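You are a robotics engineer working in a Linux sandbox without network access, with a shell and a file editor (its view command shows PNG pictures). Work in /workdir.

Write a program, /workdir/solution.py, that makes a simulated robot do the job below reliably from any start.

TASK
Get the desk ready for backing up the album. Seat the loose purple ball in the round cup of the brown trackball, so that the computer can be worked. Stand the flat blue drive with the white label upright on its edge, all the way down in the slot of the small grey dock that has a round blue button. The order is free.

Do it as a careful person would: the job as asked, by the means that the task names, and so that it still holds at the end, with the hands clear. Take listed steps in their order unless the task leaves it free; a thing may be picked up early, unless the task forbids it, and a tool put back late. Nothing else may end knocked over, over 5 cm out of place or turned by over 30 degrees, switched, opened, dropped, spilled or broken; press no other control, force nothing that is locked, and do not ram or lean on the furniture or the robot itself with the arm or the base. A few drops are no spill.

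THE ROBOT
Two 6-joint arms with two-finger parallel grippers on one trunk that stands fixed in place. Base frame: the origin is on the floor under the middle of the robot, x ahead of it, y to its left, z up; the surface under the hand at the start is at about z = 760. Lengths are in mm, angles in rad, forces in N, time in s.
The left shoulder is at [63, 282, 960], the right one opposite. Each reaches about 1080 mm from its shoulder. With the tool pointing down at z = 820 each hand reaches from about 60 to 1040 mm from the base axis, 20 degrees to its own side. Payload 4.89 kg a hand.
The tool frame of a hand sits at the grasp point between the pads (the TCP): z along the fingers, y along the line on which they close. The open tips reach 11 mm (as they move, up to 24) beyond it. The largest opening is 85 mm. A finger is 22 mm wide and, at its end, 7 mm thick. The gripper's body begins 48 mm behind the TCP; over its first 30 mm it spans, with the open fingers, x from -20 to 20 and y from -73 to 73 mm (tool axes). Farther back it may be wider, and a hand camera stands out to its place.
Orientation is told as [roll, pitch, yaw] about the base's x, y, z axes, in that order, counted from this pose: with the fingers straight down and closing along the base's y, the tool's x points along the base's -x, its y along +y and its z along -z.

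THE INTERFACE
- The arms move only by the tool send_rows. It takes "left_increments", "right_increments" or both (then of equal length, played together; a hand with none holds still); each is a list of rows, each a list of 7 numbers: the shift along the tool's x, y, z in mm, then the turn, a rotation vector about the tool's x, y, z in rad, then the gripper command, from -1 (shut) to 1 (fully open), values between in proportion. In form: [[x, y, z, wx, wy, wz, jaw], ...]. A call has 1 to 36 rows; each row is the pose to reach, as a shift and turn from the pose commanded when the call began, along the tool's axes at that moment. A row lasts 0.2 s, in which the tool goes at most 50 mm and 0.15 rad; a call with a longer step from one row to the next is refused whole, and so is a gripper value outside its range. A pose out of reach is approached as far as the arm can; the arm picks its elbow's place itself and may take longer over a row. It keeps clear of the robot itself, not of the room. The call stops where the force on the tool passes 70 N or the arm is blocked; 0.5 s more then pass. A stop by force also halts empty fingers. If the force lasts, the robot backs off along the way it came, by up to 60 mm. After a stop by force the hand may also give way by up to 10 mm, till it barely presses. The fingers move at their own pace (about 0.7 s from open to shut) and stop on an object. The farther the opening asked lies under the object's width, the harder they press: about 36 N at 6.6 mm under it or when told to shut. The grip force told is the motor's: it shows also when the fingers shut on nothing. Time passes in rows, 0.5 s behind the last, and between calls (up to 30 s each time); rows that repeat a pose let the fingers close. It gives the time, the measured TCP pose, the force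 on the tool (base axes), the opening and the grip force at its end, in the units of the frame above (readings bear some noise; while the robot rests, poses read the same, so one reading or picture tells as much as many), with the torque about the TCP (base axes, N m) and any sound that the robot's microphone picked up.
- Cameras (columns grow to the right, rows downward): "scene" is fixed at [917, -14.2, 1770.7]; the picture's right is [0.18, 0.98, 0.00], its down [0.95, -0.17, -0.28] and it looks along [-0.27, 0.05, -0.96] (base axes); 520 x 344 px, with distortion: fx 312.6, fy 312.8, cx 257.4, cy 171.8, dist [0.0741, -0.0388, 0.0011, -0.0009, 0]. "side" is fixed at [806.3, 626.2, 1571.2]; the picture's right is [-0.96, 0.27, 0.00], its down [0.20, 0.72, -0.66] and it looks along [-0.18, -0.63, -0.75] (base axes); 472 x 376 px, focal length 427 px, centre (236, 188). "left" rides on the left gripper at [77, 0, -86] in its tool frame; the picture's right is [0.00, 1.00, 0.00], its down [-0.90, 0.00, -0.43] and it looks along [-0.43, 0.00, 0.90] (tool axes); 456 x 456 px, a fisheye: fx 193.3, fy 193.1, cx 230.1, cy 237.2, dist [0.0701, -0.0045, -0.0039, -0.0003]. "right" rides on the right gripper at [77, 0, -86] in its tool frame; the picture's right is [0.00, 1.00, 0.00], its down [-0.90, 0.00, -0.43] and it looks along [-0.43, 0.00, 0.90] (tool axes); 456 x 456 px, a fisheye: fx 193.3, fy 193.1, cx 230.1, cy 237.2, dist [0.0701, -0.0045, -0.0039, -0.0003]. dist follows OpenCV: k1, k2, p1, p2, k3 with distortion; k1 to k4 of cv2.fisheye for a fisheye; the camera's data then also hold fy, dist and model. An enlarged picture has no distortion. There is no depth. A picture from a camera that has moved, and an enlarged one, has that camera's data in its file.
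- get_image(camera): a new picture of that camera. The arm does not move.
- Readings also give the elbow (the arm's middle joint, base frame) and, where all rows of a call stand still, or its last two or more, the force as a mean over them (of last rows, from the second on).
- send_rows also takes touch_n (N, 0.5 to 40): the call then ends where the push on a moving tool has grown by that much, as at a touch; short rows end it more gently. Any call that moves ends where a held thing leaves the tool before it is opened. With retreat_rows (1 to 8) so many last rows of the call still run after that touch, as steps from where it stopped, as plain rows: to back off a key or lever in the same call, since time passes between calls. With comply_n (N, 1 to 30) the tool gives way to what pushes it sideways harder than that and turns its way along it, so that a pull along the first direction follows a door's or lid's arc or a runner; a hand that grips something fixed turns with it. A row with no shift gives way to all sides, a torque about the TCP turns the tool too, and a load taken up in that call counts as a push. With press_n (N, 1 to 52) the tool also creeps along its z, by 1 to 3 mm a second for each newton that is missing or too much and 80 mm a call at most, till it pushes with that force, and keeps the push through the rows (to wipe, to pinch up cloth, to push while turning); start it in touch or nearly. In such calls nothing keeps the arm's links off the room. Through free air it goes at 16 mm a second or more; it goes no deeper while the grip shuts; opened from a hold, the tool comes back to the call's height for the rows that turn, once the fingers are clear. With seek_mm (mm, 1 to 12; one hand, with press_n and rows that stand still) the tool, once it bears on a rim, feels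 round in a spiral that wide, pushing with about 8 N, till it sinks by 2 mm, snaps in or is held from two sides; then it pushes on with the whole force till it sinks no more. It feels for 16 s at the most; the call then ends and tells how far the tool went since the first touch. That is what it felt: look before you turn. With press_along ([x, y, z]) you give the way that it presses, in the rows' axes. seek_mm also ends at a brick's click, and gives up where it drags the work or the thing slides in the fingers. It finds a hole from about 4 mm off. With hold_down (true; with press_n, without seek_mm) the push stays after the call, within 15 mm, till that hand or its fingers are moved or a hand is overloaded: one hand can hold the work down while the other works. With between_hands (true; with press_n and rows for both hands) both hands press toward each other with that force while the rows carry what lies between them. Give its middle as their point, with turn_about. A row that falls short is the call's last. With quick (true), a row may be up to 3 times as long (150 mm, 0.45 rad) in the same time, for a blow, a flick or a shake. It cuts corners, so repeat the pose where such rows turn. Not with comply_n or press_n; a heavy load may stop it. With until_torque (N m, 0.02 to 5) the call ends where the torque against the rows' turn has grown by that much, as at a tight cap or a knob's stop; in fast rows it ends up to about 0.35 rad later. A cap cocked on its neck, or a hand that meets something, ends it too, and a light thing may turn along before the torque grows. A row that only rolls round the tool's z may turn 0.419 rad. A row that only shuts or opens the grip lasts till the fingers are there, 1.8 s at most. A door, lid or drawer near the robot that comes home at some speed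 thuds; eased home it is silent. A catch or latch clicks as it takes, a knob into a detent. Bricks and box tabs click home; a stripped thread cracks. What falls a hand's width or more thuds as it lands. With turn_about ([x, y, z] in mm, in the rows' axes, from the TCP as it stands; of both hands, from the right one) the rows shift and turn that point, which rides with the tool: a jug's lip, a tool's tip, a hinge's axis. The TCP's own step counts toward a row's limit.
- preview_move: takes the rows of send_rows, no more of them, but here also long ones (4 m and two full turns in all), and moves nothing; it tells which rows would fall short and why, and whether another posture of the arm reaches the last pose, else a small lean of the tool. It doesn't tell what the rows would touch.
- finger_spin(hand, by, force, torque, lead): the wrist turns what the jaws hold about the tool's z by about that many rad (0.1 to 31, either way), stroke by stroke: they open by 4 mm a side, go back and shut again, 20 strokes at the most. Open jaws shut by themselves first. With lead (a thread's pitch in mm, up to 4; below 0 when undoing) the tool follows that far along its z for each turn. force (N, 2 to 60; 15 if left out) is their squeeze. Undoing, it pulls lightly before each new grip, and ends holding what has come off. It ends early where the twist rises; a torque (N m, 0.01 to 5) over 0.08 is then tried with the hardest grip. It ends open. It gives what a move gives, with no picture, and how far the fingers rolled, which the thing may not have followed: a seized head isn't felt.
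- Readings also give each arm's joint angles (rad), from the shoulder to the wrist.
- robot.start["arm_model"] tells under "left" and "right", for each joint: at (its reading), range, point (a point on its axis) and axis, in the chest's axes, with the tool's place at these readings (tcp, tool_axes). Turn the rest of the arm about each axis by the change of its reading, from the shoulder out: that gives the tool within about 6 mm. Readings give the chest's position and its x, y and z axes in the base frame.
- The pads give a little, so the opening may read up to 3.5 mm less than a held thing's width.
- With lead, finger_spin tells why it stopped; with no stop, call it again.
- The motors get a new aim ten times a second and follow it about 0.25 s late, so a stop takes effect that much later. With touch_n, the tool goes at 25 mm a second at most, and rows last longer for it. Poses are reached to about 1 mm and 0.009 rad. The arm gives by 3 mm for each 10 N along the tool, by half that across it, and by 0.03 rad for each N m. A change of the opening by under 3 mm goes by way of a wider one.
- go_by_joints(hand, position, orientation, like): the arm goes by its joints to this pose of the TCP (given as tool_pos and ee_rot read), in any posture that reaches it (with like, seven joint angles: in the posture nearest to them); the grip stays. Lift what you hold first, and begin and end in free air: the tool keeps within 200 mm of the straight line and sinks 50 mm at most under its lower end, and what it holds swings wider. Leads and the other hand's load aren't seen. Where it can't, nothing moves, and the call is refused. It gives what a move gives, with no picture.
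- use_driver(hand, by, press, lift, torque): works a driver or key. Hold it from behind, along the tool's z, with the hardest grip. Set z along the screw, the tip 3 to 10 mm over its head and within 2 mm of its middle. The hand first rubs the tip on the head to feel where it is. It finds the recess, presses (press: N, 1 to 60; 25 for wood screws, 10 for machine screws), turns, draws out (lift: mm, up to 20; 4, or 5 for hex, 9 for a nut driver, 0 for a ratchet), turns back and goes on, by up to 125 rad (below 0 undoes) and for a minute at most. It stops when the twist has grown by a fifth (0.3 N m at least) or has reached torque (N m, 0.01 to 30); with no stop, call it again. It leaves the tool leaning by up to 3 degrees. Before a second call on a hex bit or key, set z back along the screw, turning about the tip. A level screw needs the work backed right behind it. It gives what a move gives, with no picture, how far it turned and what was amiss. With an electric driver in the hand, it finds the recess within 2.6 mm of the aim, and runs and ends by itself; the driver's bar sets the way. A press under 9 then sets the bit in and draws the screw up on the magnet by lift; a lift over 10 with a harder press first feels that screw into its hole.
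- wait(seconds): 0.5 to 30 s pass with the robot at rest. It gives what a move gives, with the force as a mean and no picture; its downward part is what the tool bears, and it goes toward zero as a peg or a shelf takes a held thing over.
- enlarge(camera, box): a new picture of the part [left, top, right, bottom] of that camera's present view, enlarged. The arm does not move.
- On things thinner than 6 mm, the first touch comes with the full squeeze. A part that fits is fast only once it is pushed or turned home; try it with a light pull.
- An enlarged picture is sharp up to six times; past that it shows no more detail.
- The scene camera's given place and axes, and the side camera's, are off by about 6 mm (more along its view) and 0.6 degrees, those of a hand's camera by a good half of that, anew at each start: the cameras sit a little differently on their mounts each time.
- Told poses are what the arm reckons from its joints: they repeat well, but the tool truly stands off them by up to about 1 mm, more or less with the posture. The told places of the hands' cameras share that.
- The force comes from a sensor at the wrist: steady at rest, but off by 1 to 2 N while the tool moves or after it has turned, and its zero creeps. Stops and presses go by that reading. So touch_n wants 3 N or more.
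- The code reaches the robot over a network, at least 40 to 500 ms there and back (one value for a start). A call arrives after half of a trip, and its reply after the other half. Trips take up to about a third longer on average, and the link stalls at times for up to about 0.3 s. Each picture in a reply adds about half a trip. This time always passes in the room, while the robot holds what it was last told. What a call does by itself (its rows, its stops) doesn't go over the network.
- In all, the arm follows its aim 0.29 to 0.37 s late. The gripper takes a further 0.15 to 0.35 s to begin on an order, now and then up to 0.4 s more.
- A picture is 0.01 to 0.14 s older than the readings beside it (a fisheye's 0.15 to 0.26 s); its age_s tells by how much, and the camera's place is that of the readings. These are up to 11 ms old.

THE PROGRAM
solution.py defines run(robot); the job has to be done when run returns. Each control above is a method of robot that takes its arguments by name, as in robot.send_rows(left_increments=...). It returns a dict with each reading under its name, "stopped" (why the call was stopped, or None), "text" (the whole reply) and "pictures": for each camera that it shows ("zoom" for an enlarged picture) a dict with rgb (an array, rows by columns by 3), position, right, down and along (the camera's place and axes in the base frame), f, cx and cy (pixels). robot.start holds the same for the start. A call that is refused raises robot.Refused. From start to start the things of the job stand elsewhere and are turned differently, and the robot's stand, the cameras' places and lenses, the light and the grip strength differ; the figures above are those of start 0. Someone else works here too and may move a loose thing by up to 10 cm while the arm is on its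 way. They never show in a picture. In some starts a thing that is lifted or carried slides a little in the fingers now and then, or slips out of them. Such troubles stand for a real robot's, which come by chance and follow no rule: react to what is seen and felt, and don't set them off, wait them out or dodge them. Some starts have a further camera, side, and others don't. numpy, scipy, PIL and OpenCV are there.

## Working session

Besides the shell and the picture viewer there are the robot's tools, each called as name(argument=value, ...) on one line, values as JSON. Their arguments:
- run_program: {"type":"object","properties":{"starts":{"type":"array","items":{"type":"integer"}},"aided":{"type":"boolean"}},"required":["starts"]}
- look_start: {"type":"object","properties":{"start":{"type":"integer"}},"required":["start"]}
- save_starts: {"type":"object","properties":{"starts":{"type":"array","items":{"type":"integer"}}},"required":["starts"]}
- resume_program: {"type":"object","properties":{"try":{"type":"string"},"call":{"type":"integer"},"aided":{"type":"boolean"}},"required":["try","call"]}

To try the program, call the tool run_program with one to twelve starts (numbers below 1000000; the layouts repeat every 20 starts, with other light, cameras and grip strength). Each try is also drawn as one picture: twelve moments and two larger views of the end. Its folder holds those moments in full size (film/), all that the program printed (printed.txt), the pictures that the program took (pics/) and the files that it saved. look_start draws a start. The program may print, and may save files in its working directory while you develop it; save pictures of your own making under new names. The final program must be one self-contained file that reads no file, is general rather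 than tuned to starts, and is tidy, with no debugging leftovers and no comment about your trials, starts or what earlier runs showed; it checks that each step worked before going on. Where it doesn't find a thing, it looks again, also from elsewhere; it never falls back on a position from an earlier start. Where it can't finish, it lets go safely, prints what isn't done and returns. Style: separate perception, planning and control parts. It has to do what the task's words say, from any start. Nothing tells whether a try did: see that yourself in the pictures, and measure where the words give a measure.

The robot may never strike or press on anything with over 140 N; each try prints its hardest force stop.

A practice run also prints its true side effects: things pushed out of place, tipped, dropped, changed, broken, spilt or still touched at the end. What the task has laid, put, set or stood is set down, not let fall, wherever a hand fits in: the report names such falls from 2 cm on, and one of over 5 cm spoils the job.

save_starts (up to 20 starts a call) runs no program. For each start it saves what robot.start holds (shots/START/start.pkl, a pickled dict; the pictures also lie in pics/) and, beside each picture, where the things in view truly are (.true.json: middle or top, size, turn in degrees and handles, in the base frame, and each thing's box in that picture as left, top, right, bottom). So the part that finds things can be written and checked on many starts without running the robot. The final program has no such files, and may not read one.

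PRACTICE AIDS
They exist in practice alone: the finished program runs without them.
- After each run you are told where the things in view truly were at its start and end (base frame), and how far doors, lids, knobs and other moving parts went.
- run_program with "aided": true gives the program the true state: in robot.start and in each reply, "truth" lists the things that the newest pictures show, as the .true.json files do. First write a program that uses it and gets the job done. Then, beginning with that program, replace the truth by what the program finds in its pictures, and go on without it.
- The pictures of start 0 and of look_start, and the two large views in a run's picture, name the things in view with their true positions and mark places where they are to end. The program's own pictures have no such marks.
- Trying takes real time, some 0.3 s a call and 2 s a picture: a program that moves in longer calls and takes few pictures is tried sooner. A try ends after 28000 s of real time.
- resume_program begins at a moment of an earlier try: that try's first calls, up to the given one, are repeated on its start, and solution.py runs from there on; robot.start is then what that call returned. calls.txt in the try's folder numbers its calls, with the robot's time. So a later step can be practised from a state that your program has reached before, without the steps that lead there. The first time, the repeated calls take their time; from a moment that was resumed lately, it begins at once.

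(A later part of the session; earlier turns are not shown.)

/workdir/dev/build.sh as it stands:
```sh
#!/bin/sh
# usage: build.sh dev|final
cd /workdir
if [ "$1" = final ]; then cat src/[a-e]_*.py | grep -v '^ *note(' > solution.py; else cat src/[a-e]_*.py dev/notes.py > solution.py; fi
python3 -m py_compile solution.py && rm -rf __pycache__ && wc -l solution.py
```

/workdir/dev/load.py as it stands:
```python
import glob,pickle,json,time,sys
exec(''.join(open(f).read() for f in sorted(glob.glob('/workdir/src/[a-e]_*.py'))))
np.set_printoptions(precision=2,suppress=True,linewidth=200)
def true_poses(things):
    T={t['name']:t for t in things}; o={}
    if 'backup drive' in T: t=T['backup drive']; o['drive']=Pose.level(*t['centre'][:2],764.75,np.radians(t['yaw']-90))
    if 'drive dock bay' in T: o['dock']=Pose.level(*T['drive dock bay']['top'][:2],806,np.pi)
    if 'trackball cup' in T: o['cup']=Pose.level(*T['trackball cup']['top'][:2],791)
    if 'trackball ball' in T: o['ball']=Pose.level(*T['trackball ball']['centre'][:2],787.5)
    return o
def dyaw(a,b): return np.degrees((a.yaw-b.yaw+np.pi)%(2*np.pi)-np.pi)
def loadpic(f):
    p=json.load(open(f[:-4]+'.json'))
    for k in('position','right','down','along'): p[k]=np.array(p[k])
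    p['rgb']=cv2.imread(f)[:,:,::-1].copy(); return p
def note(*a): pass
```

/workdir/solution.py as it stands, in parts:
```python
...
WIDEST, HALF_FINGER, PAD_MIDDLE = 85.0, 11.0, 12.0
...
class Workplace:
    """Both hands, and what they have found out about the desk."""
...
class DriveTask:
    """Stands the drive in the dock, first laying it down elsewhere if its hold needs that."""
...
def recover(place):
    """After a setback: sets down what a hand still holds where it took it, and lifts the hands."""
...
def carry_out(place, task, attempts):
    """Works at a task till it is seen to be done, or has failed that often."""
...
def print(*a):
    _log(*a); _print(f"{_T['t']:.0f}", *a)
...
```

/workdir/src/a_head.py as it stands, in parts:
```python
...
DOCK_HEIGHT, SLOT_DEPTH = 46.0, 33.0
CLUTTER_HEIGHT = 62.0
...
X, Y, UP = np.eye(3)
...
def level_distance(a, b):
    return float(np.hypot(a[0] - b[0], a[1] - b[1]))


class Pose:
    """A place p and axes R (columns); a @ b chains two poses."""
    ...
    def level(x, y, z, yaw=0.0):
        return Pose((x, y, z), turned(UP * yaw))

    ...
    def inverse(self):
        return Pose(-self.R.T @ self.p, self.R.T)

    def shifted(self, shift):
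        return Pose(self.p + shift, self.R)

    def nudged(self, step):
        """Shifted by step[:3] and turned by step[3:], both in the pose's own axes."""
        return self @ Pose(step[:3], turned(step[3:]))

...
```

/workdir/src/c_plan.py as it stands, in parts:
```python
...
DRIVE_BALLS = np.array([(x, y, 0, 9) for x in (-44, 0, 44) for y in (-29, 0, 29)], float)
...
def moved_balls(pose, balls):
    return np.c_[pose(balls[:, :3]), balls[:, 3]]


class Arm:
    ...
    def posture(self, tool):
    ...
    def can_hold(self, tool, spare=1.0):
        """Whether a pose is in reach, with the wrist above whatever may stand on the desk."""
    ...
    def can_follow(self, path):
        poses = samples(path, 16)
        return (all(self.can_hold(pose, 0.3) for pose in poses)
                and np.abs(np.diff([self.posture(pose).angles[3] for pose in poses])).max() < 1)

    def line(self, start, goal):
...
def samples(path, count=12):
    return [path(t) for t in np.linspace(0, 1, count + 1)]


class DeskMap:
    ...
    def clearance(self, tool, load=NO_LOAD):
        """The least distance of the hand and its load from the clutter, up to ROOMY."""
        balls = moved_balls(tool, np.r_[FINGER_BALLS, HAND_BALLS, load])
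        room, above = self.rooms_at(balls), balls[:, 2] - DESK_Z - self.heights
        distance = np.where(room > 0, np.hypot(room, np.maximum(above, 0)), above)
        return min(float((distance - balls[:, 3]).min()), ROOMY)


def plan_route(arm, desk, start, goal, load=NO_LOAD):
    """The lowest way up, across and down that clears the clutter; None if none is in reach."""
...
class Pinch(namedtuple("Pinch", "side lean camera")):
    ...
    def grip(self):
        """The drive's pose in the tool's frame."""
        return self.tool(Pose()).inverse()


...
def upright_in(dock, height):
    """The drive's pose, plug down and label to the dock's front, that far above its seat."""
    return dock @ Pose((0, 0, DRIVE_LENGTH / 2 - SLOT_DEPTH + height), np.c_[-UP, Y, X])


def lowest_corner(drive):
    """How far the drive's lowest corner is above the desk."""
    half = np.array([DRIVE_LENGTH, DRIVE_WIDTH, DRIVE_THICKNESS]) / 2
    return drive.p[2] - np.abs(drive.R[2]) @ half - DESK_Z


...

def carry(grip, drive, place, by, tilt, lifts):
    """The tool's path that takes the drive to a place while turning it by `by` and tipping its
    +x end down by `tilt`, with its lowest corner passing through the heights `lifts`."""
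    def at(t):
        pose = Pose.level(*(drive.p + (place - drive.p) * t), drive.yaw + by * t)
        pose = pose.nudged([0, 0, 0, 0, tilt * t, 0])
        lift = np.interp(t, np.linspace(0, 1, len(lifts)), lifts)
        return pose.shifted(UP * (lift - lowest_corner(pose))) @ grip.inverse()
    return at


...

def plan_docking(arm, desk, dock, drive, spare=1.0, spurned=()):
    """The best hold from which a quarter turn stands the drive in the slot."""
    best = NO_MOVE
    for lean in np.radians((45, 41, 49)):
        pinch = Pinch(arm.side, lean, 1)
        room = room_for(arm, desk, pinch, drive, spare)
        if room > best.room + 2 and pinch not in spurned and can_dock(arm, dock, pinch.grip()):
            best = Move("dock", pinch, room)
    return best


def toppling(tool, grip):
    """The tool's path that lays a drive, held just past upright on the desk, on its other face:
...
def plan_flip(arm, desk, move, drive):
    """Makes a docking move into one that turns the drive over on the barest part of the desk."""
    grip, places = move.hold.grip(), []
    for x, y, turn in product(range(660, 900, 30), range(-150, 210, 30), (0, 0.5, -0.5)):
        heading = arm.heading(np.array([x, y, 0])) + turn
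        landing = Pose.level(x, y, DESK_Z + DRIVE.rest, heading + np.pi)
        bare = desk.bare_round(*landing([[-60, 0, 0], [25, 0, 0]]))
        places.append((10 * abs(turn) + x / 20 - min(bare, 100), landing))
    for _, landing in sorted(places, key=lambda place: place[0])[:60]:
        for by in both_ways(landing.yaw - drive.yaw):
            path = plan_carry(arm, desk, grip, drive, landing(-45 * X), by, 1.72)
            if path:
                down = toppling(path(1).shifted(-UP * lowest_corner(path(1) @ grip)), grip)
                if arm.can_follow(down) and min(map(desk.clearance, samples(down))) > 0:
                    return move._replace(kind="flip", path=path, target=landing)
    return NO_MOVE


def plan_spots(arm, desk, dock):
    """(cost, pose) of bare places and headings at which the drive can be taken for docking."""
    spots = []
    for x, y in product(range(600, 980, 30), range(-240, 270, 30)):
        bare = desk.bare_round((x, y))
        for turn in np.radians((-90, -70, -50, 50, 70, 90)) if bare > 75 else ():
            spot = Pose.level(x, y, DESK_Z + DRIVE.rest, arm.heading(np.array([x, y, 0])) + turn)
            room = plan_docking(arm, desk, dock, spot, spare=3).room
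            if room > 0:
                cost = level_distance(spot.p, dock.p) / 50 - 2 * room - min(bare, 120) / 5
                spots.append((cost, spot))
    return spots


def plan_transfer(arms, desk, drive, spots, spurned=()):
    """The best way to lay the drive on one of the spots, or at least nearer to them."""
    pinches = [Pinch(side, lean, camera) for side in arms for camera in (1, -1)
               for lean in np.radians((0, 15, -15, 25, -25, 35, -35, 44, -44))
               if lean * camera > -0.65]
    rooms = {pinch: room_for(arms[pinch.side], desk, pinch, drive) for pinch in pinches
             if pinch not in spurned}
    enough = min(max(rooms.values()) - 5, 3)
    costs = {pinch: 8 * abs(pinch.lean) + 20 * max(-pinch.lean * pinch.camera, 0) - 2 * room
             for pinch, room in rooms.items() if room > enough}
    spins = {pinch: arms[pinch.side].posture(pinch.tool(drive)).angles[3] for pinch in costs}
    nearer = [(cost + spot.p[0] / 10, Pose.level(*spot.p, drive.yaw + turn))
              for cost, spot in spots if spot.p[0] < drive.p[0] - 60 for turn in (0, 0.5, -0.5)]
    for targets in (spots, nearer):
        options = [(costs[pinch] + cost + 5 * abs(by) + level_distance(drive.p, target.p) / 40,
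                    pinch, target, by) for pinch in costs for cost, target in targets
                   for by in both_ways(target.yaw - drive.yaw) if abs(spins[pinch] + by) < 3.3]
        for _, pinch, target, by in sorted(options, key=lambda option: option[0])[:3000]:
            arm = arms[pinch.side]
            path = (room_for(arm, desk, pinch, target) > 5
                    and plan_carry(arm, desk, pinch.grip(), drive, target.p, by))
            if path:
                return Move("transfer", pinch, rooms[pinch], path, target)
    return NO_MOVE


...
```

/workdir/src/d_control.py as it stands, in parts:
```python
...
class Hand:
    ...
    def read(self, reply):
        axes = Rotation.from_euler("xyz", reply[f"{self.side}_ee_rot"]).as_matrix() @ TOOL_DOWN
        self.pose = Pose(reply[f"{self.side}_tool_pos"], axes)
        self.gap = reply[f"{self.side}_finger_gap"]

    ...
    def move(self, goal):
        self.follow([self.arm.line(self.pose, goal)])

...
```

```bash
cd /workdir && python3 - <<'E'
p='src/c_plan.py'; s=open(p).read()
a=s.index('def carry(grip'); b=s.index('def plan_docking(arm')
s=s[:a]+'''def carry(grip, drive, place, by, tilt, lead, lifts):
    """The tool's path that takes the drive to a place while turning it by `by` and tipping its
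    +x end down by `tilt`. The greater `lead`, the sooner it tips and the later it turns. Its
    lowest corner passes through the heights `lifts`."""
    def at(t):
        pose = Pose.level(*(drive.p + (place - drive.p) * t), drive.yaw + by * t ** lead)
        pose = pose.nudged([0, 0, 0, 0, tilt * (1 - (1 - t) ** lead), 0])
        lift = np.interp(t, np.linspace(0, 1, len(lifts)), lifts)
        return pose.shifted(UP * (lift - lowest_corner(pose))) @ grip.inverse()
    return at


def plan_carry(arm, desk, grip, drive, target, tilt=0.0):
    """Such a path, only as high as the clutter on the way needs; None if none is in reach."""
    load = moved_balls(grip, DRIVE_BALLS)
    wanted = np.clip(desk.clearance(drive @ grip.inverse(), load) - 2, -6, 3)
    apart = np.abs(np.subtract.outer(np.arange(17), np.arange(17)))
    for by, lead in product(both_ways(target.yaw - drive.yaw), (1.6, 1, 2.6) if tilt else (1,)):
        way = partial(carry, grip, drive, target.p, by, tilt, lead)
        if arm.can_follow(way([20, 20])):
            needs = np.array([
                next((lift for lift in (20, 40, 60) if desk.clearance(pose.shifted(UP * lift), load)
                      >= wanted), CLUTTER_HEIGHT + 14) for pose in samples(way([0, 0]), 16)])
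            path = way((needs - 15 * np.maximum(apart - 1, 0)).max(1))
            if arm.can_follow(path):
                return path
    return None


def both_ways(turn):
    return sorted(turn % (2 * np.pi) - np.array([0, 2 * np.pi]), key=abs)


def plan_docking_carry(arm, desk, grip, drive, dock):
    """The paths from where the drive lies to over the slot, where it still leans back a little."""
    path = plan_carry(arm, desk, grip, drive, dock, np.pi / 2 - 0.3)
    if path:
        return [path]
    goal = upright_in(dock, SLOT_DEPTH + 25) @ grip.inverse()
    return plan_route(arm, desk, (drive @ grip.inverse()).shifted(UP * 20), goal,
                      moved_balls(grip, DRIVE_BALLS))


'''+s[b:]
s=s.replace('''        for by in both_ways(landing.yaw - drive.yaw):
            path = plan_carry(arm, desk, grip, drive, landing(-45 * X), by, 1.72)
            if path:
                down = toppling(path(1).shifted(-UP * lowest_corner(path(1) @ grip)), grip)
                if arm.can_follow(down) and min(map(desk.clearance, samples(down))) > 0:
                    return move._replace(kind="flip", path=path, target=landing)
''','''        path = plan_carry(arm, desk, grip, drive, landing @ Pose(-45 * X), 1.72)
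        if path:
            down = toppling(path(1).shifted(-UP * lowest_corner(path(1) @ grip)), grip)
            if arm.can_follow(down) and min(map(desk.clearance, samples(down))) > 0:
                return move._replace(kind="flip", path=path, target=landing)
''')
s=s.replace('''                    pinch, target, by) for pinch in costs''','''                    pinch, target) for pinch in costs''').replace('for _, pinch, target, by in sorted(options','for _, pinch, target in sorted(options').replace('pinch.grip(), drive, target.p, by))','pinch.grip(), drive, target))')
s=s.replace('cost = level_distance(spot.p, dock.p) / 50 - 2 * room - min(bare, 120) / 5','cost = level_distance(spot.p, dock.p) / 50 + max(x - 810, 0) / 10 - min(bare, 120) / 5').replace('spots.append((cost, spot))','spots.append((cost - 2 * room, spot))')
s=s.replace('''        poses = samples(path, 16)
        return (all(self.can_hold(pose, 0.3) for pose in poses)
                and np.abs(np.diff([self.posture(pose).angles[3] for pose in poses])).max() < 1)
''','''        """Whether all of a path is in reach, without the wrist having to unwind on the way."""
        return (all(self.can_hold(path(t), 0.3) for t in np.linspace(0, 1, 17))
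                and np.abs(np.diff([self.posture(pose).angles[3]
                                    for pose in samples(path, 16)])).max() < 1.5)
''')
open(p,'w').write(s)
E
dev/build.sh dev && OMP_NUM_THREADS=1 python3 dev/t_plan.py start && OMP_NUM_THREADS=1 python3 dev/t_plan.py back | cut -c1-250
```

```text
1444 solution.py
0 flat [975.  14.] -48: [transfer l 25 c1 r12 [810. -30.] -52] [dock r 45 c1 r12 lifts 20,20,60,60,60] 0.5s
1 flat [966.  85.] -180: [transfer r -35 c-1 r12 [630. 210.] 129] [dock r 45 c1 r12 lifts 20,61,76,60,60] 0.4s
2 flat [906.  10.] -112: [transfer r -25 c-1 r12 [840. -60.] -54] [dock r 45 c1 r12 lifts 20,20,60,60,60] 0.5s
3 flat [972.  19.] 10: [transfer l 25 c1 r12 [810.  60.] 74] [dock r 41 c1 r12 lifts 20,20,30,60,60] 0.4s
4 flat [875. -29.] -2: [dock r 41 c1 r9 lifts 20,76,76,60,60] 0.0s
5 flat [965. -66.] -121: [transfer r -25 c-1 r12 [810. -30.] -52] [dock r 45 c1 r12 lifts 20,20,60,60,60] 0.4s
6 flat [793.  23.] -18: [transfer l 0 c-1 r12 [810.  30.] -28] [dock r 45 c1 r12 lifts 20,30,60,60,60] 0.5s
7 flat [821.  -3.] -98: [transfer l 0 c1 r12 [840.  30.] -49] [dock r 45 c1 r12 lifts 20,20,60,60,60] 0.3s
8 flat [835.  67.] -85: [transfer l 0 c1 r12 [780. -30.] -71] [dock r 45 c1 r12 lifts 20,30,60,60,60] 0.6s
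9 flat [910. -24.] 22: [transfer l 25 c1 r12 [810. -30.] 68] [dock r 45 c1 r12 lifts 20,20,20,60,60] 0.5s
10 flat [986.  65.] 176: [transfer l -25 c1 r10 [690. 210.] 126] [dock r 45 c1 r12 lifts 20,46,76,60,60] 0.2s
11 flat [853. -51.] -31: [transfer r 0 c1 r12 [840.   0.] -30] [dock r 45 c1 r12 lifts 20,31,76,60,60] 0.4s
12 flat [934.  -9.] 140: [transfer l -25 c-1 r12 [840. -30.] 108] [dock r 45 c1 r12 lifts 20,20,30,60,60] 0.4s
13 flat [ 985. -109.] 69: [drag r 23 c r6 [886. -10.] 69] [transfer r 15 c1 r12 [840.  30.] 71] [dock r 45 c1 r12 lifts 20,20,20,60,60] 0.8s
14 flat [944.  11.] -102: [transfer r -35 c-1 r12 [810. -60.] -54] [dock r 45 c1 r12 lifts 20,20,60,60,60] 0.4s
15 flat [752.  19.] 77: [dock r 41 c1 r9 lifts 20,20,20,60,60] 0.0s
16 flat [863.   6.] 18: [transfer l 15 c1 r12 [810.  30.] 72] [dock r 45 c1 r12 lifts 20,20,20,60,60] 0.4s
17 flat [ 961. -135.] -126: [transfer r -15 c-1 r12 [780. -30.] -71] [dock r 45 c1 r12 lifts 20,30,60,60,60] 0.5s
18 flat [973. -53.] 63: [transfer r 25 c1 r6 [840.  30.] 71] [dock r 45 c1 r12 lifts 20,20,20,60,60] 0.3s
19 flat [783.  38.] 35: [transfer l 0 c1 r12 [840.  30.] 71] [dock r 45 c1 r12 lifts 20,20,20,60,60] 0.4s
0 slab [975.  14.] -48: [transfer l 25 c1 r12 [810. -30.] -52] [flip r 45 c1 r12 [780. -30.] -161] [transfer l 0 c1 r12 [780. -30.] -71] [dock r 45 c1 r12 lifts 20,30,60,60,60] 0.9s
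1 slab [966.  85.] -180: [transfer r -35 c-1 r12 [630. 210.] 129] [flip r 45 c1 r12 [840.  30.] -159] [transfer l 0 c1 r12 [840.  30.] -49] [dock r 45 c1 r12 lifts 20,20,60,60,60] 0.7s
2 slab [906.  10.] -112: [transfer r -25 c-1 r12 [840. -60.] -54] [flip r 45 c1 r12 [840. -90.] -166] [transfer r 0 c1 r12 [840. -30.] 108] [dock r 45 c1 r12 lifts 20,20,30,60,60] 1.1s
3 slab [972.  19.] 10: [transfer l 25 c1 r12 [810.  60.] 74] [transfer l 0 c1 r12 [810.  60.] 74] [transfer l 0 c1 r12 [810.  60.] 74] [transfer l 0 c1 r12 [810.  60.] 74] [transfer l 0 c1 r12 [810.  60.] 74] [transfer l 0 c1 r12 [810.  60.] 74] LOOP
4 slab [875. -29.] -2: [transfer r 15 c1 r12 [840.   0.] -30] [flip r 45 c1 r12 [840. -30.] -162] [transfer l 0 c1 r12 [810.  60.] 114] [dock r 45 c1 r12 lifts 20,20,20,60,60] 1.5s
5 slab [965. -66.] -121: [transfer r -25 c-1 r12 [810. -30.] -52] [flip r 45 c1 r12 [780. -30.] -161] [transfer l 0 c1 r12 [780. -30.] -71] [dock r 45 c1 r12 lifts 20,30,60,60,60] 1.3s
6 slab [793.  23.] -18: [transfer l 0 c-1 r12 [810.  30.] -28] [flip r 45 c1 r12 [780.  90.] -153] [transfer l 0 c1 r12 [780.  90.] 117] [dock r 45 c1 r12 lifts 20,20,30,60,60] 1.7s
7 slab [821.  -3.] -98: [transfer l 0 c1 r12 [840.  30.] -49] [flip r 45 c1 r12 [810.   0.] -160] [transfer l 0 c1 r12 [840.  30.] -49] [dock r 45 c1 r12 lifts 20,20,60,60,60] 0.7s
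8 slab [835.  67.] -85: [transfer l 0 c1 r12 [780. -30.] -71] [flip r 45 c1 r12 [780. -30.] -161] [transfer l 0 c1 r12 [780. -30.] -71] [dock r 45 c1 r12 lifts 20,30,60,60,60] 0.9s
9 slab [910. -24.] 22: [transfer l 25 c1 r12 [810. -30.] 68] [flip r 45 c1 r12 [780. -90.] -165] [transfer l 0 c1 r12 [810. -60.] -74] [dock r 45 c1 r12 lifts 20,20,60,60,60] 0.9s
10 slab [986.  65.] 176: [transfer l -25 c1 r10 [690. 210.] 126] [flip r 45 c1 r12 [660. 180.] -173] [transfer l 0 c1 r12 [660. 210.] 128] [dock r 45 c1 r12 lifts 20,61,76,60,60] 0.5s
11 slab [853. -51.] -31: [transfer r 0 c1 r12 [840.   0.] -30] [flip r 45 c1 r12 [840. -30.] -162] [transfer l 0 c1 r12 [810.  60.] 114] [dock r 45 c1 r12 lifts 20,20,20,60,60] 1.5s
12 slab [934.  -9.] 140: [transfer l -25 c-1 r12 [840. -30.] 108] [flip r 45 c1 r12 [840. -90.] -166] [transfer r 0 c1 r12 [840. -30.] 108] [dock r 45 c1 r12 lifts 20,20,30,60,60] 0.9s
13 slab [ 985. -109.] 69: [drag r 23 c r6 [886. -10.] 69] [transfer r 15 c1 r12 [840.  30.] 71] [flip r 45 c1 r12 [840. -30.] 169] [transfer l 0 c1 r12 [810.  60.] 114] [dock r 45 c1 r12 lifts 20,20,20,60,60] 1.7s
14 slab [944.  11.] -102: [transfer r -35 c-1 r12 [810. -60.] -54] [flip r 45 c1 r12 [780. -90.] -165] [transfer l 0 c1 r12 [810. -60.] -74] [dock r 45 c1 r12 lifts 20,20,60,60,60] 0.9s
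15 slab [752.  19.] 77: [transfer l 0 c1 r12 [780.  30.] 73] [flip r 45 c1 r12 [780. -30.] -161] [transfer l 0 c1 r12 [780. -30.] -71] [dock r 45 c1 r12 lifts 20,30,60,60,60] 1.5s
16 slab [863.   6.] 18: [transfer l 15 c1 r12 [810.  30.] 72] [flip r 45 c1 r12 [780. -30.] -161] [transfer l 0 c1 r12 [780. -30.] -71] [dock r 45 c1 r12 lifts 20,30,60,60,60] 0.9s
17 slab [ 961. -135.] -126: [transfer r -15 c-1 r12 [780. -30.] -71] [flip r 45 c1 r12 [780. -30.] -161] [transfer l 0 c1 r12 [780. -30.] -71] [dock r 45 c1 r12 lifts 20,30,60,60,60] 0.9s
18 slab [973. -53.] 63: [transfer r 25 c1 r6 [840.  30.] 71] [flip r 45 c1 r12 [840. -30.] 169] [transfer l 0 c1 r12 [810.  60.] 114] [dock r 45 c1 r12 lifts 20,20,20,60,60] 1.0s
19 slab [783.  38.] 35: [transfer l 0 c1 r12 [840.  30.] 71] [flip r 45 c1 r12 [840. -30.] 169] [transfer l 0 c1 r12 [810.  60.] 114] [dock r 45 c1 r12 lifts 20,20,20,60,60] 1.4s
```

```bash
cd /workdir && python3 - <<'E'
p='src/c_plan.py'; s=open(p).read()
s=s.replace("landing @ Pose(-45 * X), 1.72)","landing @ Pose(-45 * X), move.hold.lean + 0.92)")
open(p,'w').write(s)
E
cat > dev/resume.py <<'E'
# usage: resume.py tryfolder [extra.py]  -> solution.py that can be resumed
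import sys,pickle,base64,zlib,subprocess,numpy as np
subprocess.run(['dev/build.sh','dev'])
st=pickle.load(open(sys.argv[1]+'/pics/start.pkl','rb')) if __import__('os').path.exists(sys.argv[1]+'/pics/start.pkl') else pickle.load(open(sys.argv[1]+'/start.pkl','rb'))
st.pop('truth',None)
for p in st['pictures'].values(): p['rgb']=np.zeros_like(p['rgb'])
blob=base64.b64encode(zlib.compress(pickle.dumps(st)))
open('solution.py','a').write(f'''
import pickle,base64,zlib
class _Proxy:
    def __init__(s,r): s._r=r; s.start=pickle.loads(zlib.decompress(base64.b64decode({blob!r})))
    def __getattr__(s,k): return getattr(s._r,k)
def resumed(robot):
    place=Workplace(_Proxy(robot)); r=robot.wait(seconds=0.5)
    for h in place.hands.values(): h.read(r); h.opening=WIDEST if h.gap>80 else 0.0
    return place
def run(robot):
    place=resumed(robot); recover(place)
    print(carry_out(place,DriveTask(place),4))
'''+(open(sys.argv[2]).read() if len(sys.argv)>2 else ''))
E
ls runs/007_start8 runs/007_start8/pics | head -20; python3 dev/resume.py runs/007_start8; sed -n 86,96p runs/007_start8/calls.txt
```

```text
runs/007_start8:
calls.txt
film
film.png
log.txt
pics
printed.txt
solution.py

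runs/007_start8/pics:
000_left.json
000_left.png
000_right.json
000_right.png
000_scene.json
000_scene.png
000_side.json
000_side.png
004_scene.json
004_scene.png
1444 solution.py
86 206.7 s enlarge
87 208.6 s send_rows
88 211.0 s send_rows
89 216.5 s send_rows
90 217.5 s send_rows
91 219.5 s send_rows
92 224.3 s send_rows
93 224.4 s enlarge
94 226.4 s send_rows
95 230.8 s send_rows
96 230.9 s get_imageTraceback (most recent call last):
  File "/workdir/dev/resume.py", line 4, in <module>
    st=pickle.load(open(sys.argv[1]+'/pics/start.pkl','rb')) if __import__('os').path.exists(sys.argv[1]+'/pics/start.pkl') else pickle.load(open(sys.argv[1]+'/start.pkl','rb'))
                                                                                                                                             ~~~~^^^^^^^^^^^^^^^^^^^^^^^^^^^^^^^
FileNotFoundError: [Errno 2] No such file or directory: 'runs/007_start8/start.pkl'
```

```bash
cd /workdir && sed -i "s#^st=pickle.load.*#st=pickle.load(open(f\"shots/{int(sys.argv[1].split('start')[1])%20}/start.pkl\",'rb'))#" dev/resume.py && python3 dev/resume.py runs/007_start8
```

```text
1444 solution.py
```

resume_program(try="runs/007_start8", call=95, aided=true)

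```text
start 8: the program ran to its end; ended at 732 s after 193 calls; force stops 0; side effects: none; picture: runs/010_start8/film.png
truly, at the start (base frame, mm): trackball ball middle [487.0, 203.0, 787.0], turned -30.0 degrees; trackball cup top [803.0, 255.0, 768.0], turned -90.0 degrees; backup drive middle [835.0, 67.0, 765.0], turned 5.0 degrees; drive dock bay top [816.0, -210.0, 773.0], turned -90.0 degrees; cassette lid middle [552.0, -222.0, 815.0], turned to 0.3 degrees (shut 0.0, open 100.0); tape rewind key middle [458.0, -178.0, 810.0], slid to -0.0 (shut 0.0, open 3.0); tape play key middle [458.0, -222.0, 810.0], slid to -0.0 (shut 0.0, open 3.0); tape eject key middle [501.0, -274.0, 815.0], turned to -0.0 degrees (shut 0.0, open 12.0); cassette player middle [562.0, -222.0, 787.0], turned -90.0 degrees; tape stop key middle [458.0, -266.0, 810.0], slid to -0.0 (shut 0.0, open 3.0); cassette middle [610.0, -40.0, 766.0], turned -102.0 degrees; cassette middle [490.0, -30.0, 766.0], turned -83.0 degrees; copy button middle [774.0, -182.0, 808.0], slid to -0.0 (shut 0.0, open 2.0); main click button middle [757.0, 283.0, 776.0], slid to -0.0 (shut 0.0, open 1.0); menu click button middle [760.0, 221.0, 776.0], slid to -0.0 (shut 0.0, open 1.0); drive dock middle [800.0, -210.0, 783.0], turned -90.0 degrees
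truly, at the end (base frame, mm): trackball ball middle [803.0, 255.0, 795.0], turned -22.0 degrees; trackball cup top [803.0, 255.0, 768.0], turned -90.0 degrees; backup drive middle [816.0, -210.0, 823.0], turned -90.0 degrees; drive dock bay top [816.0, -210.0, 773.0], turned -90.0 degrees; copy button middle [774.0, -182.0, 808.0], slid to -0.0 (shut 0.0, open 2.0); drive dock middle [800.0, -210.0, 783.0], turned -90.0 degrees; player lead middle [803.0, -297.0, 766.0]; dock lead middle [895.0, -247.0, 767.0]; cassette lid middle [552.0, -222.0, 815.0], turned to 0.3 degrees (shut 0.0, open 100.0); cassette player middle [562.0, -222.0, 787.0], turned -90.0 degrees; cassette middle [610.0, -40.0, 766.0], turned -102.0 degrees; tape eject key middle [501.0, -274.0, 815.0], turned to -0.0 degrees (shut 0.0, open 12.0); tape play key middle [458.0, -222.0, 810.0], slid to -0.0 (shut 0.0, open 3.0); tape rewind key middle [458.0, -178.0, 810.0], slid to -0.0 (shut 0.0, open 3.0); tape stop key middle [458.0, -266.0, 810.0], slid to -0.0 (shut 0.0, open 3.0); cassette middle [490.0, -30.0, 766.0], turned -83.0 degrees
truly, parts that move: cassette lid turns from 0 (shut) to 100 (open) degrees: 0.3 at the start, 0.3 to 0.3 on the way, 0.3 at the end; tape rewind key slides from 0 (shut) to 3 (open) mm: -0 at the start, -0 to -0 on the way, -0 at the end; tape play key slides from 0 (shut) to 3 (open) mm: -0 at the start, -0 to -0 on the way, -0 at the end; tape eject key turns from 0 (shut) to 12 (open) degrees: -0 at the start, -0 to -0 on the way, -0 at the end; tape stop key slides from 0 (shut) to 3 (open) mm: -0 at the start, -0 to -0 on the way, -0 at the end; copy button slides from 0 (shut) to 2 (open) mm: -0 at the start, -0 to -0 on the way, -0 at the end;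 main click button slides from 0 (shut) to 1 (open) mm: -0 at the start, -0 to -0 on the way, -0 at the end; menu click button slides from 0 (shut) to 1 (open) mm: -0 at the start, -0 to -0 on the way, -0 at the end
311 Setback: what the right hand held has slipped out.
418 Setback: something lies where the drive was to be laid.
608 Setback: what the left hand held has slipped out.
732 True
```

```bash
cd /workdir && grep -v "^   \. .* n[0-9]*  .*gap 85" runs/010_start8/log.txt | cut -c1-200 | sed 's/(. ball., \[[^)]*), //' | head -150
```

```text
234 candidate dock flat scene 0.86 <[ 822. -208.  806.] yaw -180.0>
   = truth [('drive', [1010.0, -46.0, 765.0], 143.0, 180)]
242 locate dock 0.60 0.89 <[ 820.4 -207.1  798.2] yaw -180.0>
   = truth [('drive', [1010.0, -46.0, 765.0], 143.0, 180)]
245 locate dock 0.71 1.00 <[ 820.7 -207.1  798. ] yaw -179.9>
   = truth [('drive', [1010.0, -46.0, 765.0], 143.0, 180)]
251 locate dock 0.62 0.97 <[ 813.8 -207.1  796.7] yaw -180.0>
   = truth [('drive', [1010.0, -46.0, 765.0], 143.0, 180)]
263 locate dock 0.51 0.96 <[ 819.2 -213.9  797.3] yaw -179.9>
263 fixture dock 0.96 <[ 815.9 -210.   805.9] yaw -180.0> [-1.6  -0.39 -9.71 -0.   -0.   -0.  ]
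272 candidate drive slab scene 0.86 <[1014.   -40.   764.8] yaw 50.0>
   = truth [('drive', [1010.0, -46.0, 765.0], 143.0, 180)]
281 fit drive slab 0.87 0.90 <[1009.4  -45.6  766. ] yaw 53.0> 0.62
281 fit drive slab 0.87 0.90 <[1009.4  -45.6  765.9] yaw 53.0> 0.64
281 fit drive slab 0.87 0.79 <[1008.3  -46.5  766.8] yaw 53.4> 0.95
281 fit drive slab 0.87 0.76 <[1012.   -41.3  767.2] yaw 53.1> 0.63
281 fit drive slab 0.87 0.52 <[1001.7  -56.2  765.4] yaw 53.6> 1.82
281 plan <[1009.9  -45.5  764.8] yaw 53.0> transfer(P(right 35 c1) room 12 to <[810.   30.  764.8] yaw 72.1>)
   = truth [('drive', [1010.0, -46.0, 765.0], 143.0, 180)]
292 fit drive slab 0.86 0.95 <[1010.   -45.4  766.6] yaw 53.0> 1.92
292 fit drive slab 0.86 0.95 <[1010.   -45.4  766.6] yaw 53.0> 1.90
292 fit drive slab 0.86 0.95 <[1010.   -45.4  766.6] yaw 53.0> 1.88
292 fit drive slab 0.86 0.52 <[1015.8  -37.9  767.5] yaw 52.9> 0.29
292 fit drive slab 0.86 0.52 <[1003.3  -54.4  767.3] yaw 52.9> 1.47
   . 301.8 r n13 {'touch_n': 4.0} [992.1 -69.1 774.8] err 2.3 0.005 gap 85.1 f [0.9, -0.2, 1.3] stopped in row 13 (right hand): the force on the tool changed by as much as was asked; the commanded pos
302 desk touch -0.53
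   . 308.6 r n1  [991.8 -69.6 780.5] err 0.3 0.002 gap 70.0 f [0.7, -0.4, 0.0]  
   . 310.8 r n4  [991.2 -70.  800.9] err 0.4 0.000 gap 0.0 f [0.2, -0.2, -0.1] stopped in row 4 (right hand): the held thing left the tool; the commanded pose is now the measured one 
Setback: what the right hand held has slipped out.
   = truth [('drive', [1009.0, -47.0, 765.0], 143.0, 180)]
323 drive seated 0.25 0.35 [  5.43 -19.67  -0.76  -0.02   0.06  -0.11]
330 candidate drive slab scene 0.86 <[1014.   -43.   764.8] yaw 50.0>
   = truth [('drive', [1009.0, -47.0, 765.0], 143.0, 180)]
338 fit drive slab 0.88 0.90 <[1008.1  -46.7  765.3] yaw 53.2> 0.68
338 fit drive slab 0.88 0.90 <[1008.2  -46.7  765.3] yaw 53.2> 0.71
338 fit drive slab 0.88 0.90 <[1008.1  -46.8  765.4] yaw 53.2> 0.65
338 fit drive slab 0.88 0.75 <[1010.7  -42.4  766.7] yaw 53.3> 0.57
338 fit drive slab 0.88 0.51 <[1000.7  -56.1  766.1] yaw 53.7> 1.12
338 plan <[1008.4  -46.7  764.8] yaw 53.2> transfer(P(right 35 c1) room 12 to <[810.   30.  764.8] yaw 72.1>)
   = truth [('drive', [1009.0, -47.0, 765.0], 143.0, 180)]
350 fit drive slab 0.87 0.99 <[1008.9  -46.7  766.5] yaw 53.3> 2.03
   . 357.5 r n13 {'touch_n': 4.0} [990.8 -71.3 774.8] err 2.4 0.003 gap 85.1 f [0.1, -0.2, 3.6]  
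358 desk touch 0.00
   . 364.5 r n1  [991.3 -71.3 781.2] err 0.2 0.004 gap 70.0 f [1.2, 0.1, -0.7]  
   . 366.1 r n4  [990.2 -71.1 800.5] err 0.4 0.006 gap 70.0 f [0.0, -0.5, -1.0]  
   . 369.9 r n15  [800.4   0.8 801. ] err 0.4 0.003 gap 70.0 f [0.4, -0.8, -1.0]  
   . 371.9 r n8 {'touch_n': 6} [800.7   0.7 781.3] err 12.2 0.002 gap 70.0 f [0.2, 0.2, 0.7] stopped in row 7 (right hand): the force on the tool changed by as much as was asked; the commanded pose no
372 laid 0.24
   = truth []
383 fit drive slab 0.87 0.99 <[810.1  29.3 765.6] yaw 72.2> 2.22
383 plan <[810.2  29.4 764.8] yaw 72.2> flip(P(right 45 c1) room 12 to <[810.  -30.  764.8] yaw -161.7>)
   = truth []
392 fit drive slab 0.74 0.88 <[810.3  29.9 763.3] yaw 71.8> 2.10
392 fit drive slab 0.74 0.88 <[810.3  29.9 763.3] yaw 71.8> 2.10
392 fit drive slab 0.74 0.54 <[808.8  25.3 763.2] yaw 71.8> 1.76
392 fit drive slab 0.74 0.54 <[812.8  37.4 763.5] yaw 71.8> 1.96
392 fit drive slab 0.74 0.50 <[806.7  18.9 762.9] yaw 71.7> 1.83
   . 400.2 r n12 {'touch_n': 4.0} [799.4  -2.4 775.1] err 3.0 0.003 gap 85.1 f [-0.3, -0.1, 1.3] stopped in row 12 (right hand): the force on the tool changed by as much as was asked; the commanded po
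400 desk touch -0.47
   . 404.1 r n1  [799.5  -2.7 780.4] err 0.3 0.005 gap 70.0 f [-0.3, 0.1, -0.3]  
   . 405.6 r n4  [799.5  -2.4 799.9] err 0.8 0.005 gap 70.0 f [-0.1, 0.8, -1.4]  
   . 411.0 r n23  [831.    6.7 865.4] err 0.7 0.008 gap 70.0 f [1.2, 0.2, -2.0]  
   . 416.4 r n23  [833.6 -22.1 862.5] err 0.8 0.006 gap 70.3 f [-0.5, -0.5, 1.6]  
   . 417.7 r n9 {'touch_n': 6} [833.7 -21.8 862.3] err 32.2 0.006 gap 70.3 f [0.3, 0.0, 1.5] stopped in row 3 (right hand): the force on the tool changed by as much as was asked; the commanded pose no
418 laid 20.11
Setback: something lies where the drive was to be laid.
   . 419.7 r n1  [834.5 -22.3 862.6] err 1.0 0.005 gap 70.3 f [-0.7, 0.0, 0.9]  
   . 421.2 r n4  [834.7 -22.3 881.9] err 0.7 0.000 gap 70.3 f [0.3, -0.6, -0.7]  
   . 425.8 r n19  [818.5 -10.9 843.3] err 0.8 0.004 gap 70.3 f [0.1, 0.9, 0.3]  
   . 430.4 r n19  [799.5  -3.1 805.5] err 0.4 0.005 gap 70.3 f [-0.4, 0.5, 0.4]  
   . 432.9 r n8 {'touch_n': 4.0} [800.   -2.9 781.1] err 5.6 0.003 gap 70.3 f [0.1, 1.1, 0.3] stopped in row 8 (right hand): the force on the tool changed by as much as was asked; the commanded pose n
   = truth [('drive', [818.0, 48.0, 765.0], 162.0, 180)]
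444 drive seated 0.24 0.42 [  5.14 -20.1   -0.12  -0.     0.07  -0.11]
450 candidate drive slab scene 0.82 <[822.   53.  764.8] yaw 70.0>
   = truth [('drive', [818.0, 48.0, 765.0], 162.0, 180)]
459 fit drive slab 0.86 0.91 <[817.9  48.4 765.8] yaw 71.7> 0.35
459 fit drive slab 0.86 0.91 <[817.9  48.4 765.8] yaw 71.7> 0.38
459 fit drive slab 0.86 0.57 <[816.8  44.8 765.4] yaw 71.6> 0.35
459 fit drive slab 0.86 0.56 <[820.8  56.7 765.5] yaw 71.7> 0.06
459 fit drive slab 0.86 0.52 <[814.4  37.6 765.4] yaw 71.6> 0.69
459 plan <[818.1  48.5 764.8] yaw 71.7> transfer(P(left 0 c-1) room 11 to <[600.  210.  764.8] yaw 90.1>)
   = truth [('drive', [818.0, 48.0, 765.0], 162.0, 180)]
475 fit drive slab 0.83 0.88 <[817.2  51.4 770. ] yaw 72.2> 2.01
475 fit drive slab 0.83 0.69 <[817.7  51.9 770.8] yaw 71.8> 5.57
475 fit drive slab 0.83 0.88 <[817.2  51.4 770. ] yaw 72.2> 2.00
475 fit drive slab 0.83 0.50 <[821.5  64.3 770.5] yaw 71.7> 0.42
475 fit drive slab 0.83 0.76 <[816.4  49.3 769.9] yaw 71.5> 1.71
475 plan <[817.2  51.4 770. ] yaw 72.2> transfer(P(left 0 c1) room 12 to <[600.  210.  764.8] yaw 90.1>)
   = truth [('drive', [818.0, 48.0, 765.0], 162.0, 180)]
491 fit drive slab 0.87 0.97 <[818.5  46.2 769. ] yaw 71.9> 1.39
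491 plan <[818.2  45.2 764.8] yaw 71.9> transfer(P(left 0 c1) room 9 to <[600.  210.  764.8] yaw 90.1>)
   = truth [('drive', [818.0, 48.0, 765.0], 162.0, 180)]
493 fit drive slab 0.79 0.97 <[818.7  46.1 768.6] yaw 72.1> 1.12
   . 501.6 l n13 {'touch_n': 4.0} [819.1  45.7 771.7] err 3.4 0.002 gap 85.1 f [0.0, 0.0, 1.4] stopped in row 13 (left hand): the force on the tool changed by as much as was asked; the commanded pose 
502 desk touch 0.69
   . 508.4 l n1  [818.3  45.7 778.2] err 0.1 0.002 gap 70.0 f [0.5, 0.7, -0.2]  
   . 510.3 l n6  [817.8  44.5 853.7] err 0.8 0.004 gap 70.0 f [0.5, 0.9, -0.9]  
   . 514.3 l n16  [600.8 210.4 796.5] err 1.4 0.004 gap 70.0 f [0.7, 0.7, -1.3]  
   . 516.3 l n8 {'touch_n': 6} [600.7 210.6 778. ] err 11.4 0.004 gap 70.0 f [-0.2, -0.8, 1.0] stopped in row 7 (left hand): the force on the tool changed by as much as was asked; the commanded pose n
516 laid -0.45
   = truth [('drive', [601.0, 213.0, 765.0], 180.0, 180)]
525 fit drive flat 0.44 0.77 <[596.8 216.9 784. ] yaw -91.0> 6.71
525 fit drive flat 0.44 0.40 <[595.5 210.8 776.5] yaw -88.9> 15.35
525 fit drive flat 0.44 0.54 <[597.7 211.5 781.2] yaw -91.1> 12.83
525 fit drive flat 0.44 0.77 <[596.9 216.9 783.9] yaw -91.0> 6.99
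525 fit drive flat 0.44 0.61 <[593.  217.7 779.8] yaw -89.4> 18.57
525 fit drive flat 0.44 0.55 <[597.1 209.4 783. ] yaw -91.1> 8.27
525 fit drive flat 0.44 0.77 <[596.8 216.9 784. ] yaw -91.0> 6.73
525 fit drive flat 0.44 0.62 <[596.9 204.3 783.2] yaw -91.2> 8.07
525 fit drive flat 0.44 0.57 <[597.6 224.6 782. ] yaw -91.0> 10.61
525 fit drive slab 0.74 0.94 <[603.2 214.9 767.5] yaw 89.4> 2.48
525 fit drive slab 0.74 0.94 <[603.2 214.9 767.5] yaw 89.4> 2.40
525 fit drive slab 0.74 0.58 <[603.6 210.2 765.2] yaw 89.4> 0.47
525 fit drive slab 0.74 0.54 <[603.7 224.7 765.4] yaw 89.5> 0.46
525 fit drive slab 0.74 0.54 <[603.6 205.2 764.7] yaw 89.4> 1.12
525 plan <[603.7 214.9 764.8] yaw 89.4> flip(P(right 45 c1) room 12 to <[720.   90.  764.8] yaw 179.8>)
   = truth [('drive', [601.0, 213.0, 765.0], 180.0, 180)]
540 fit drive slab 0.63 0.97 <[600.7 212.3 763.6] yaw 89.4> 2.43
   . 545.4 r n12 {'touch_n': 4.0} [600.3 178.8 775. ] err 2.4 0.002 gap 85.1 f [-0.3, 0.3, 1.2] stopped in row 12 (right hand): the force on the tool changed by as much as was asked; the commanded pos
545 desk touch -0.57
   . 552.2 r n1  [600.2 178.8 780.2] err 0.2 0.006 gap 70.0 f [-0.4, -0.2, -0.1]  
   . 553.7 r n4  [603.  180.5 799.8] err 0.9 0.004 gap 70.0 f [-0.4, 0.1, -1.4]  
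   . 558.3 r n19  [684.6 153.5 865. ] err 1.1 0.007 gap 70.0 f [0.9, 0.7, -1.0]  
   . 562.9 r n19  [745.   89.7 862.2] err 0.6 0.004 gap 70.0 f [0.7, 0.3, -1.3]  
   . 565.2 r n9 {'touch_n': 6} [744.9  89.3 841.8] err 12.4 0.004 gap 70.0 f [0.4, 0.3, 0.7] stopped in row 8 (right hand): the force on the tool changed by as much as was asked; the commanded pose no
565 laid 0.57
   . 572.2 r n31 {'touch_n': 30} [679.8  90.4 792.2] err 2.3 0.011 gap 70.0 f [-0.5, -0.6, 2.6]  
   . 574.2 r n7 {'touch_n': 8} [679.8  90.4 778.3] err 11.1 0.003 gap 70.0 f [0.3, -0.5, 1.6] stopped in row 7 (right hand): the force on the tool changed by as much as was asked; the commanded pose n
   = truth [('drive', [718.0, 90.0, 765.0], -90.0, 0)]
580 fit drive flat 0.78 1.00 <[718.5  89.9 765.1] yaw 179.9> 0.46
580 plan <[718.5  89.9 764.8] yaw 179.9> transfer(P(left 0 c1) room 12 to <[600.  180.  764.8] yaw 128.4>)
   = truth [('drive', [718.0, 90.0, 765.0], -90.0, 0)]
594 fit drive flat 0.81 1.00 <[720.4  91.6 768.1] yaw 179.9> 0.73
   . 599.0 l n13 {'touch_n': 4.0} [721.6  91.8 771.6] err 3.8 0.002 gap 85.1 f [0.1, 0.5, 0.4] stopped in row 13 (left hand): the force on the tool changed by as much as was asked; the commanded pose 
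599 desk touch 0.59
   . 606.0 l n1  [721.7  91.8 777.9] err 0.5 0.000 gap 70.0 f [0.1, 0.0, -0.5]  
   . 608.2 l n4  [718.3  89.5 797.9] err 0.6 0.005 gap 0.0 f [-0.1, 0.0, -0.5] stopped in row 4 (left hand): the held thing left the tool; the commanded pose is now the measured one 
Setback: what the left hand held has slipped out.
   = truth [('drive', [715.0, 90.0, 765.0], -90.0, 0)]
624 drive seated 0.24 0.43 [  4.49 -20.27  -0.44   0.02   0.06  -0.11]
630 candidate drive flat scene 0.75 <[717.   92.  764.8] yaw -180.0>
   = truth [('drive', [715.0, 90.0, 765.0], -90.0, 0)]
638 fit drive flat 0.78 1.00 <[715.3  90.3 764.8] yaw 179.8> 0.47
638 plan <[715.3  90.3 764.8] yaw 179.8> transfer(P(left 0 c1) room 12 to <[600.  180.  764.8] yaw 128.4>)
   = truth [('drive', [715.0, 90.0, 765.0], -90.0, 0)]
652 fit drive flat 0.82 1.00 <[717.5  91.8 768.1] yaw 179.7> 0.76
   . 660.2 l n13 {'touch_n': 4.0} [718.6  92.1 771.6] err 3.4 0.002 gap 85.1 f [0.6, -0.3, 1.2] stopped in row 13 (left hand): the force on the tool changed by as much as was asked; the commanded pose
660 desk touch 0.59
   . 667.2 l n1  [718.1  91.6 779.1] err 0.2 0.000 gap 70.0 f [0.3, -0.3, 0.1]  
   . 668.7 l n4  [715.3  89.7 797. ] err 0.8 0.006 gap 70.0 f [0.1, -0.3, -1.9]  
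```

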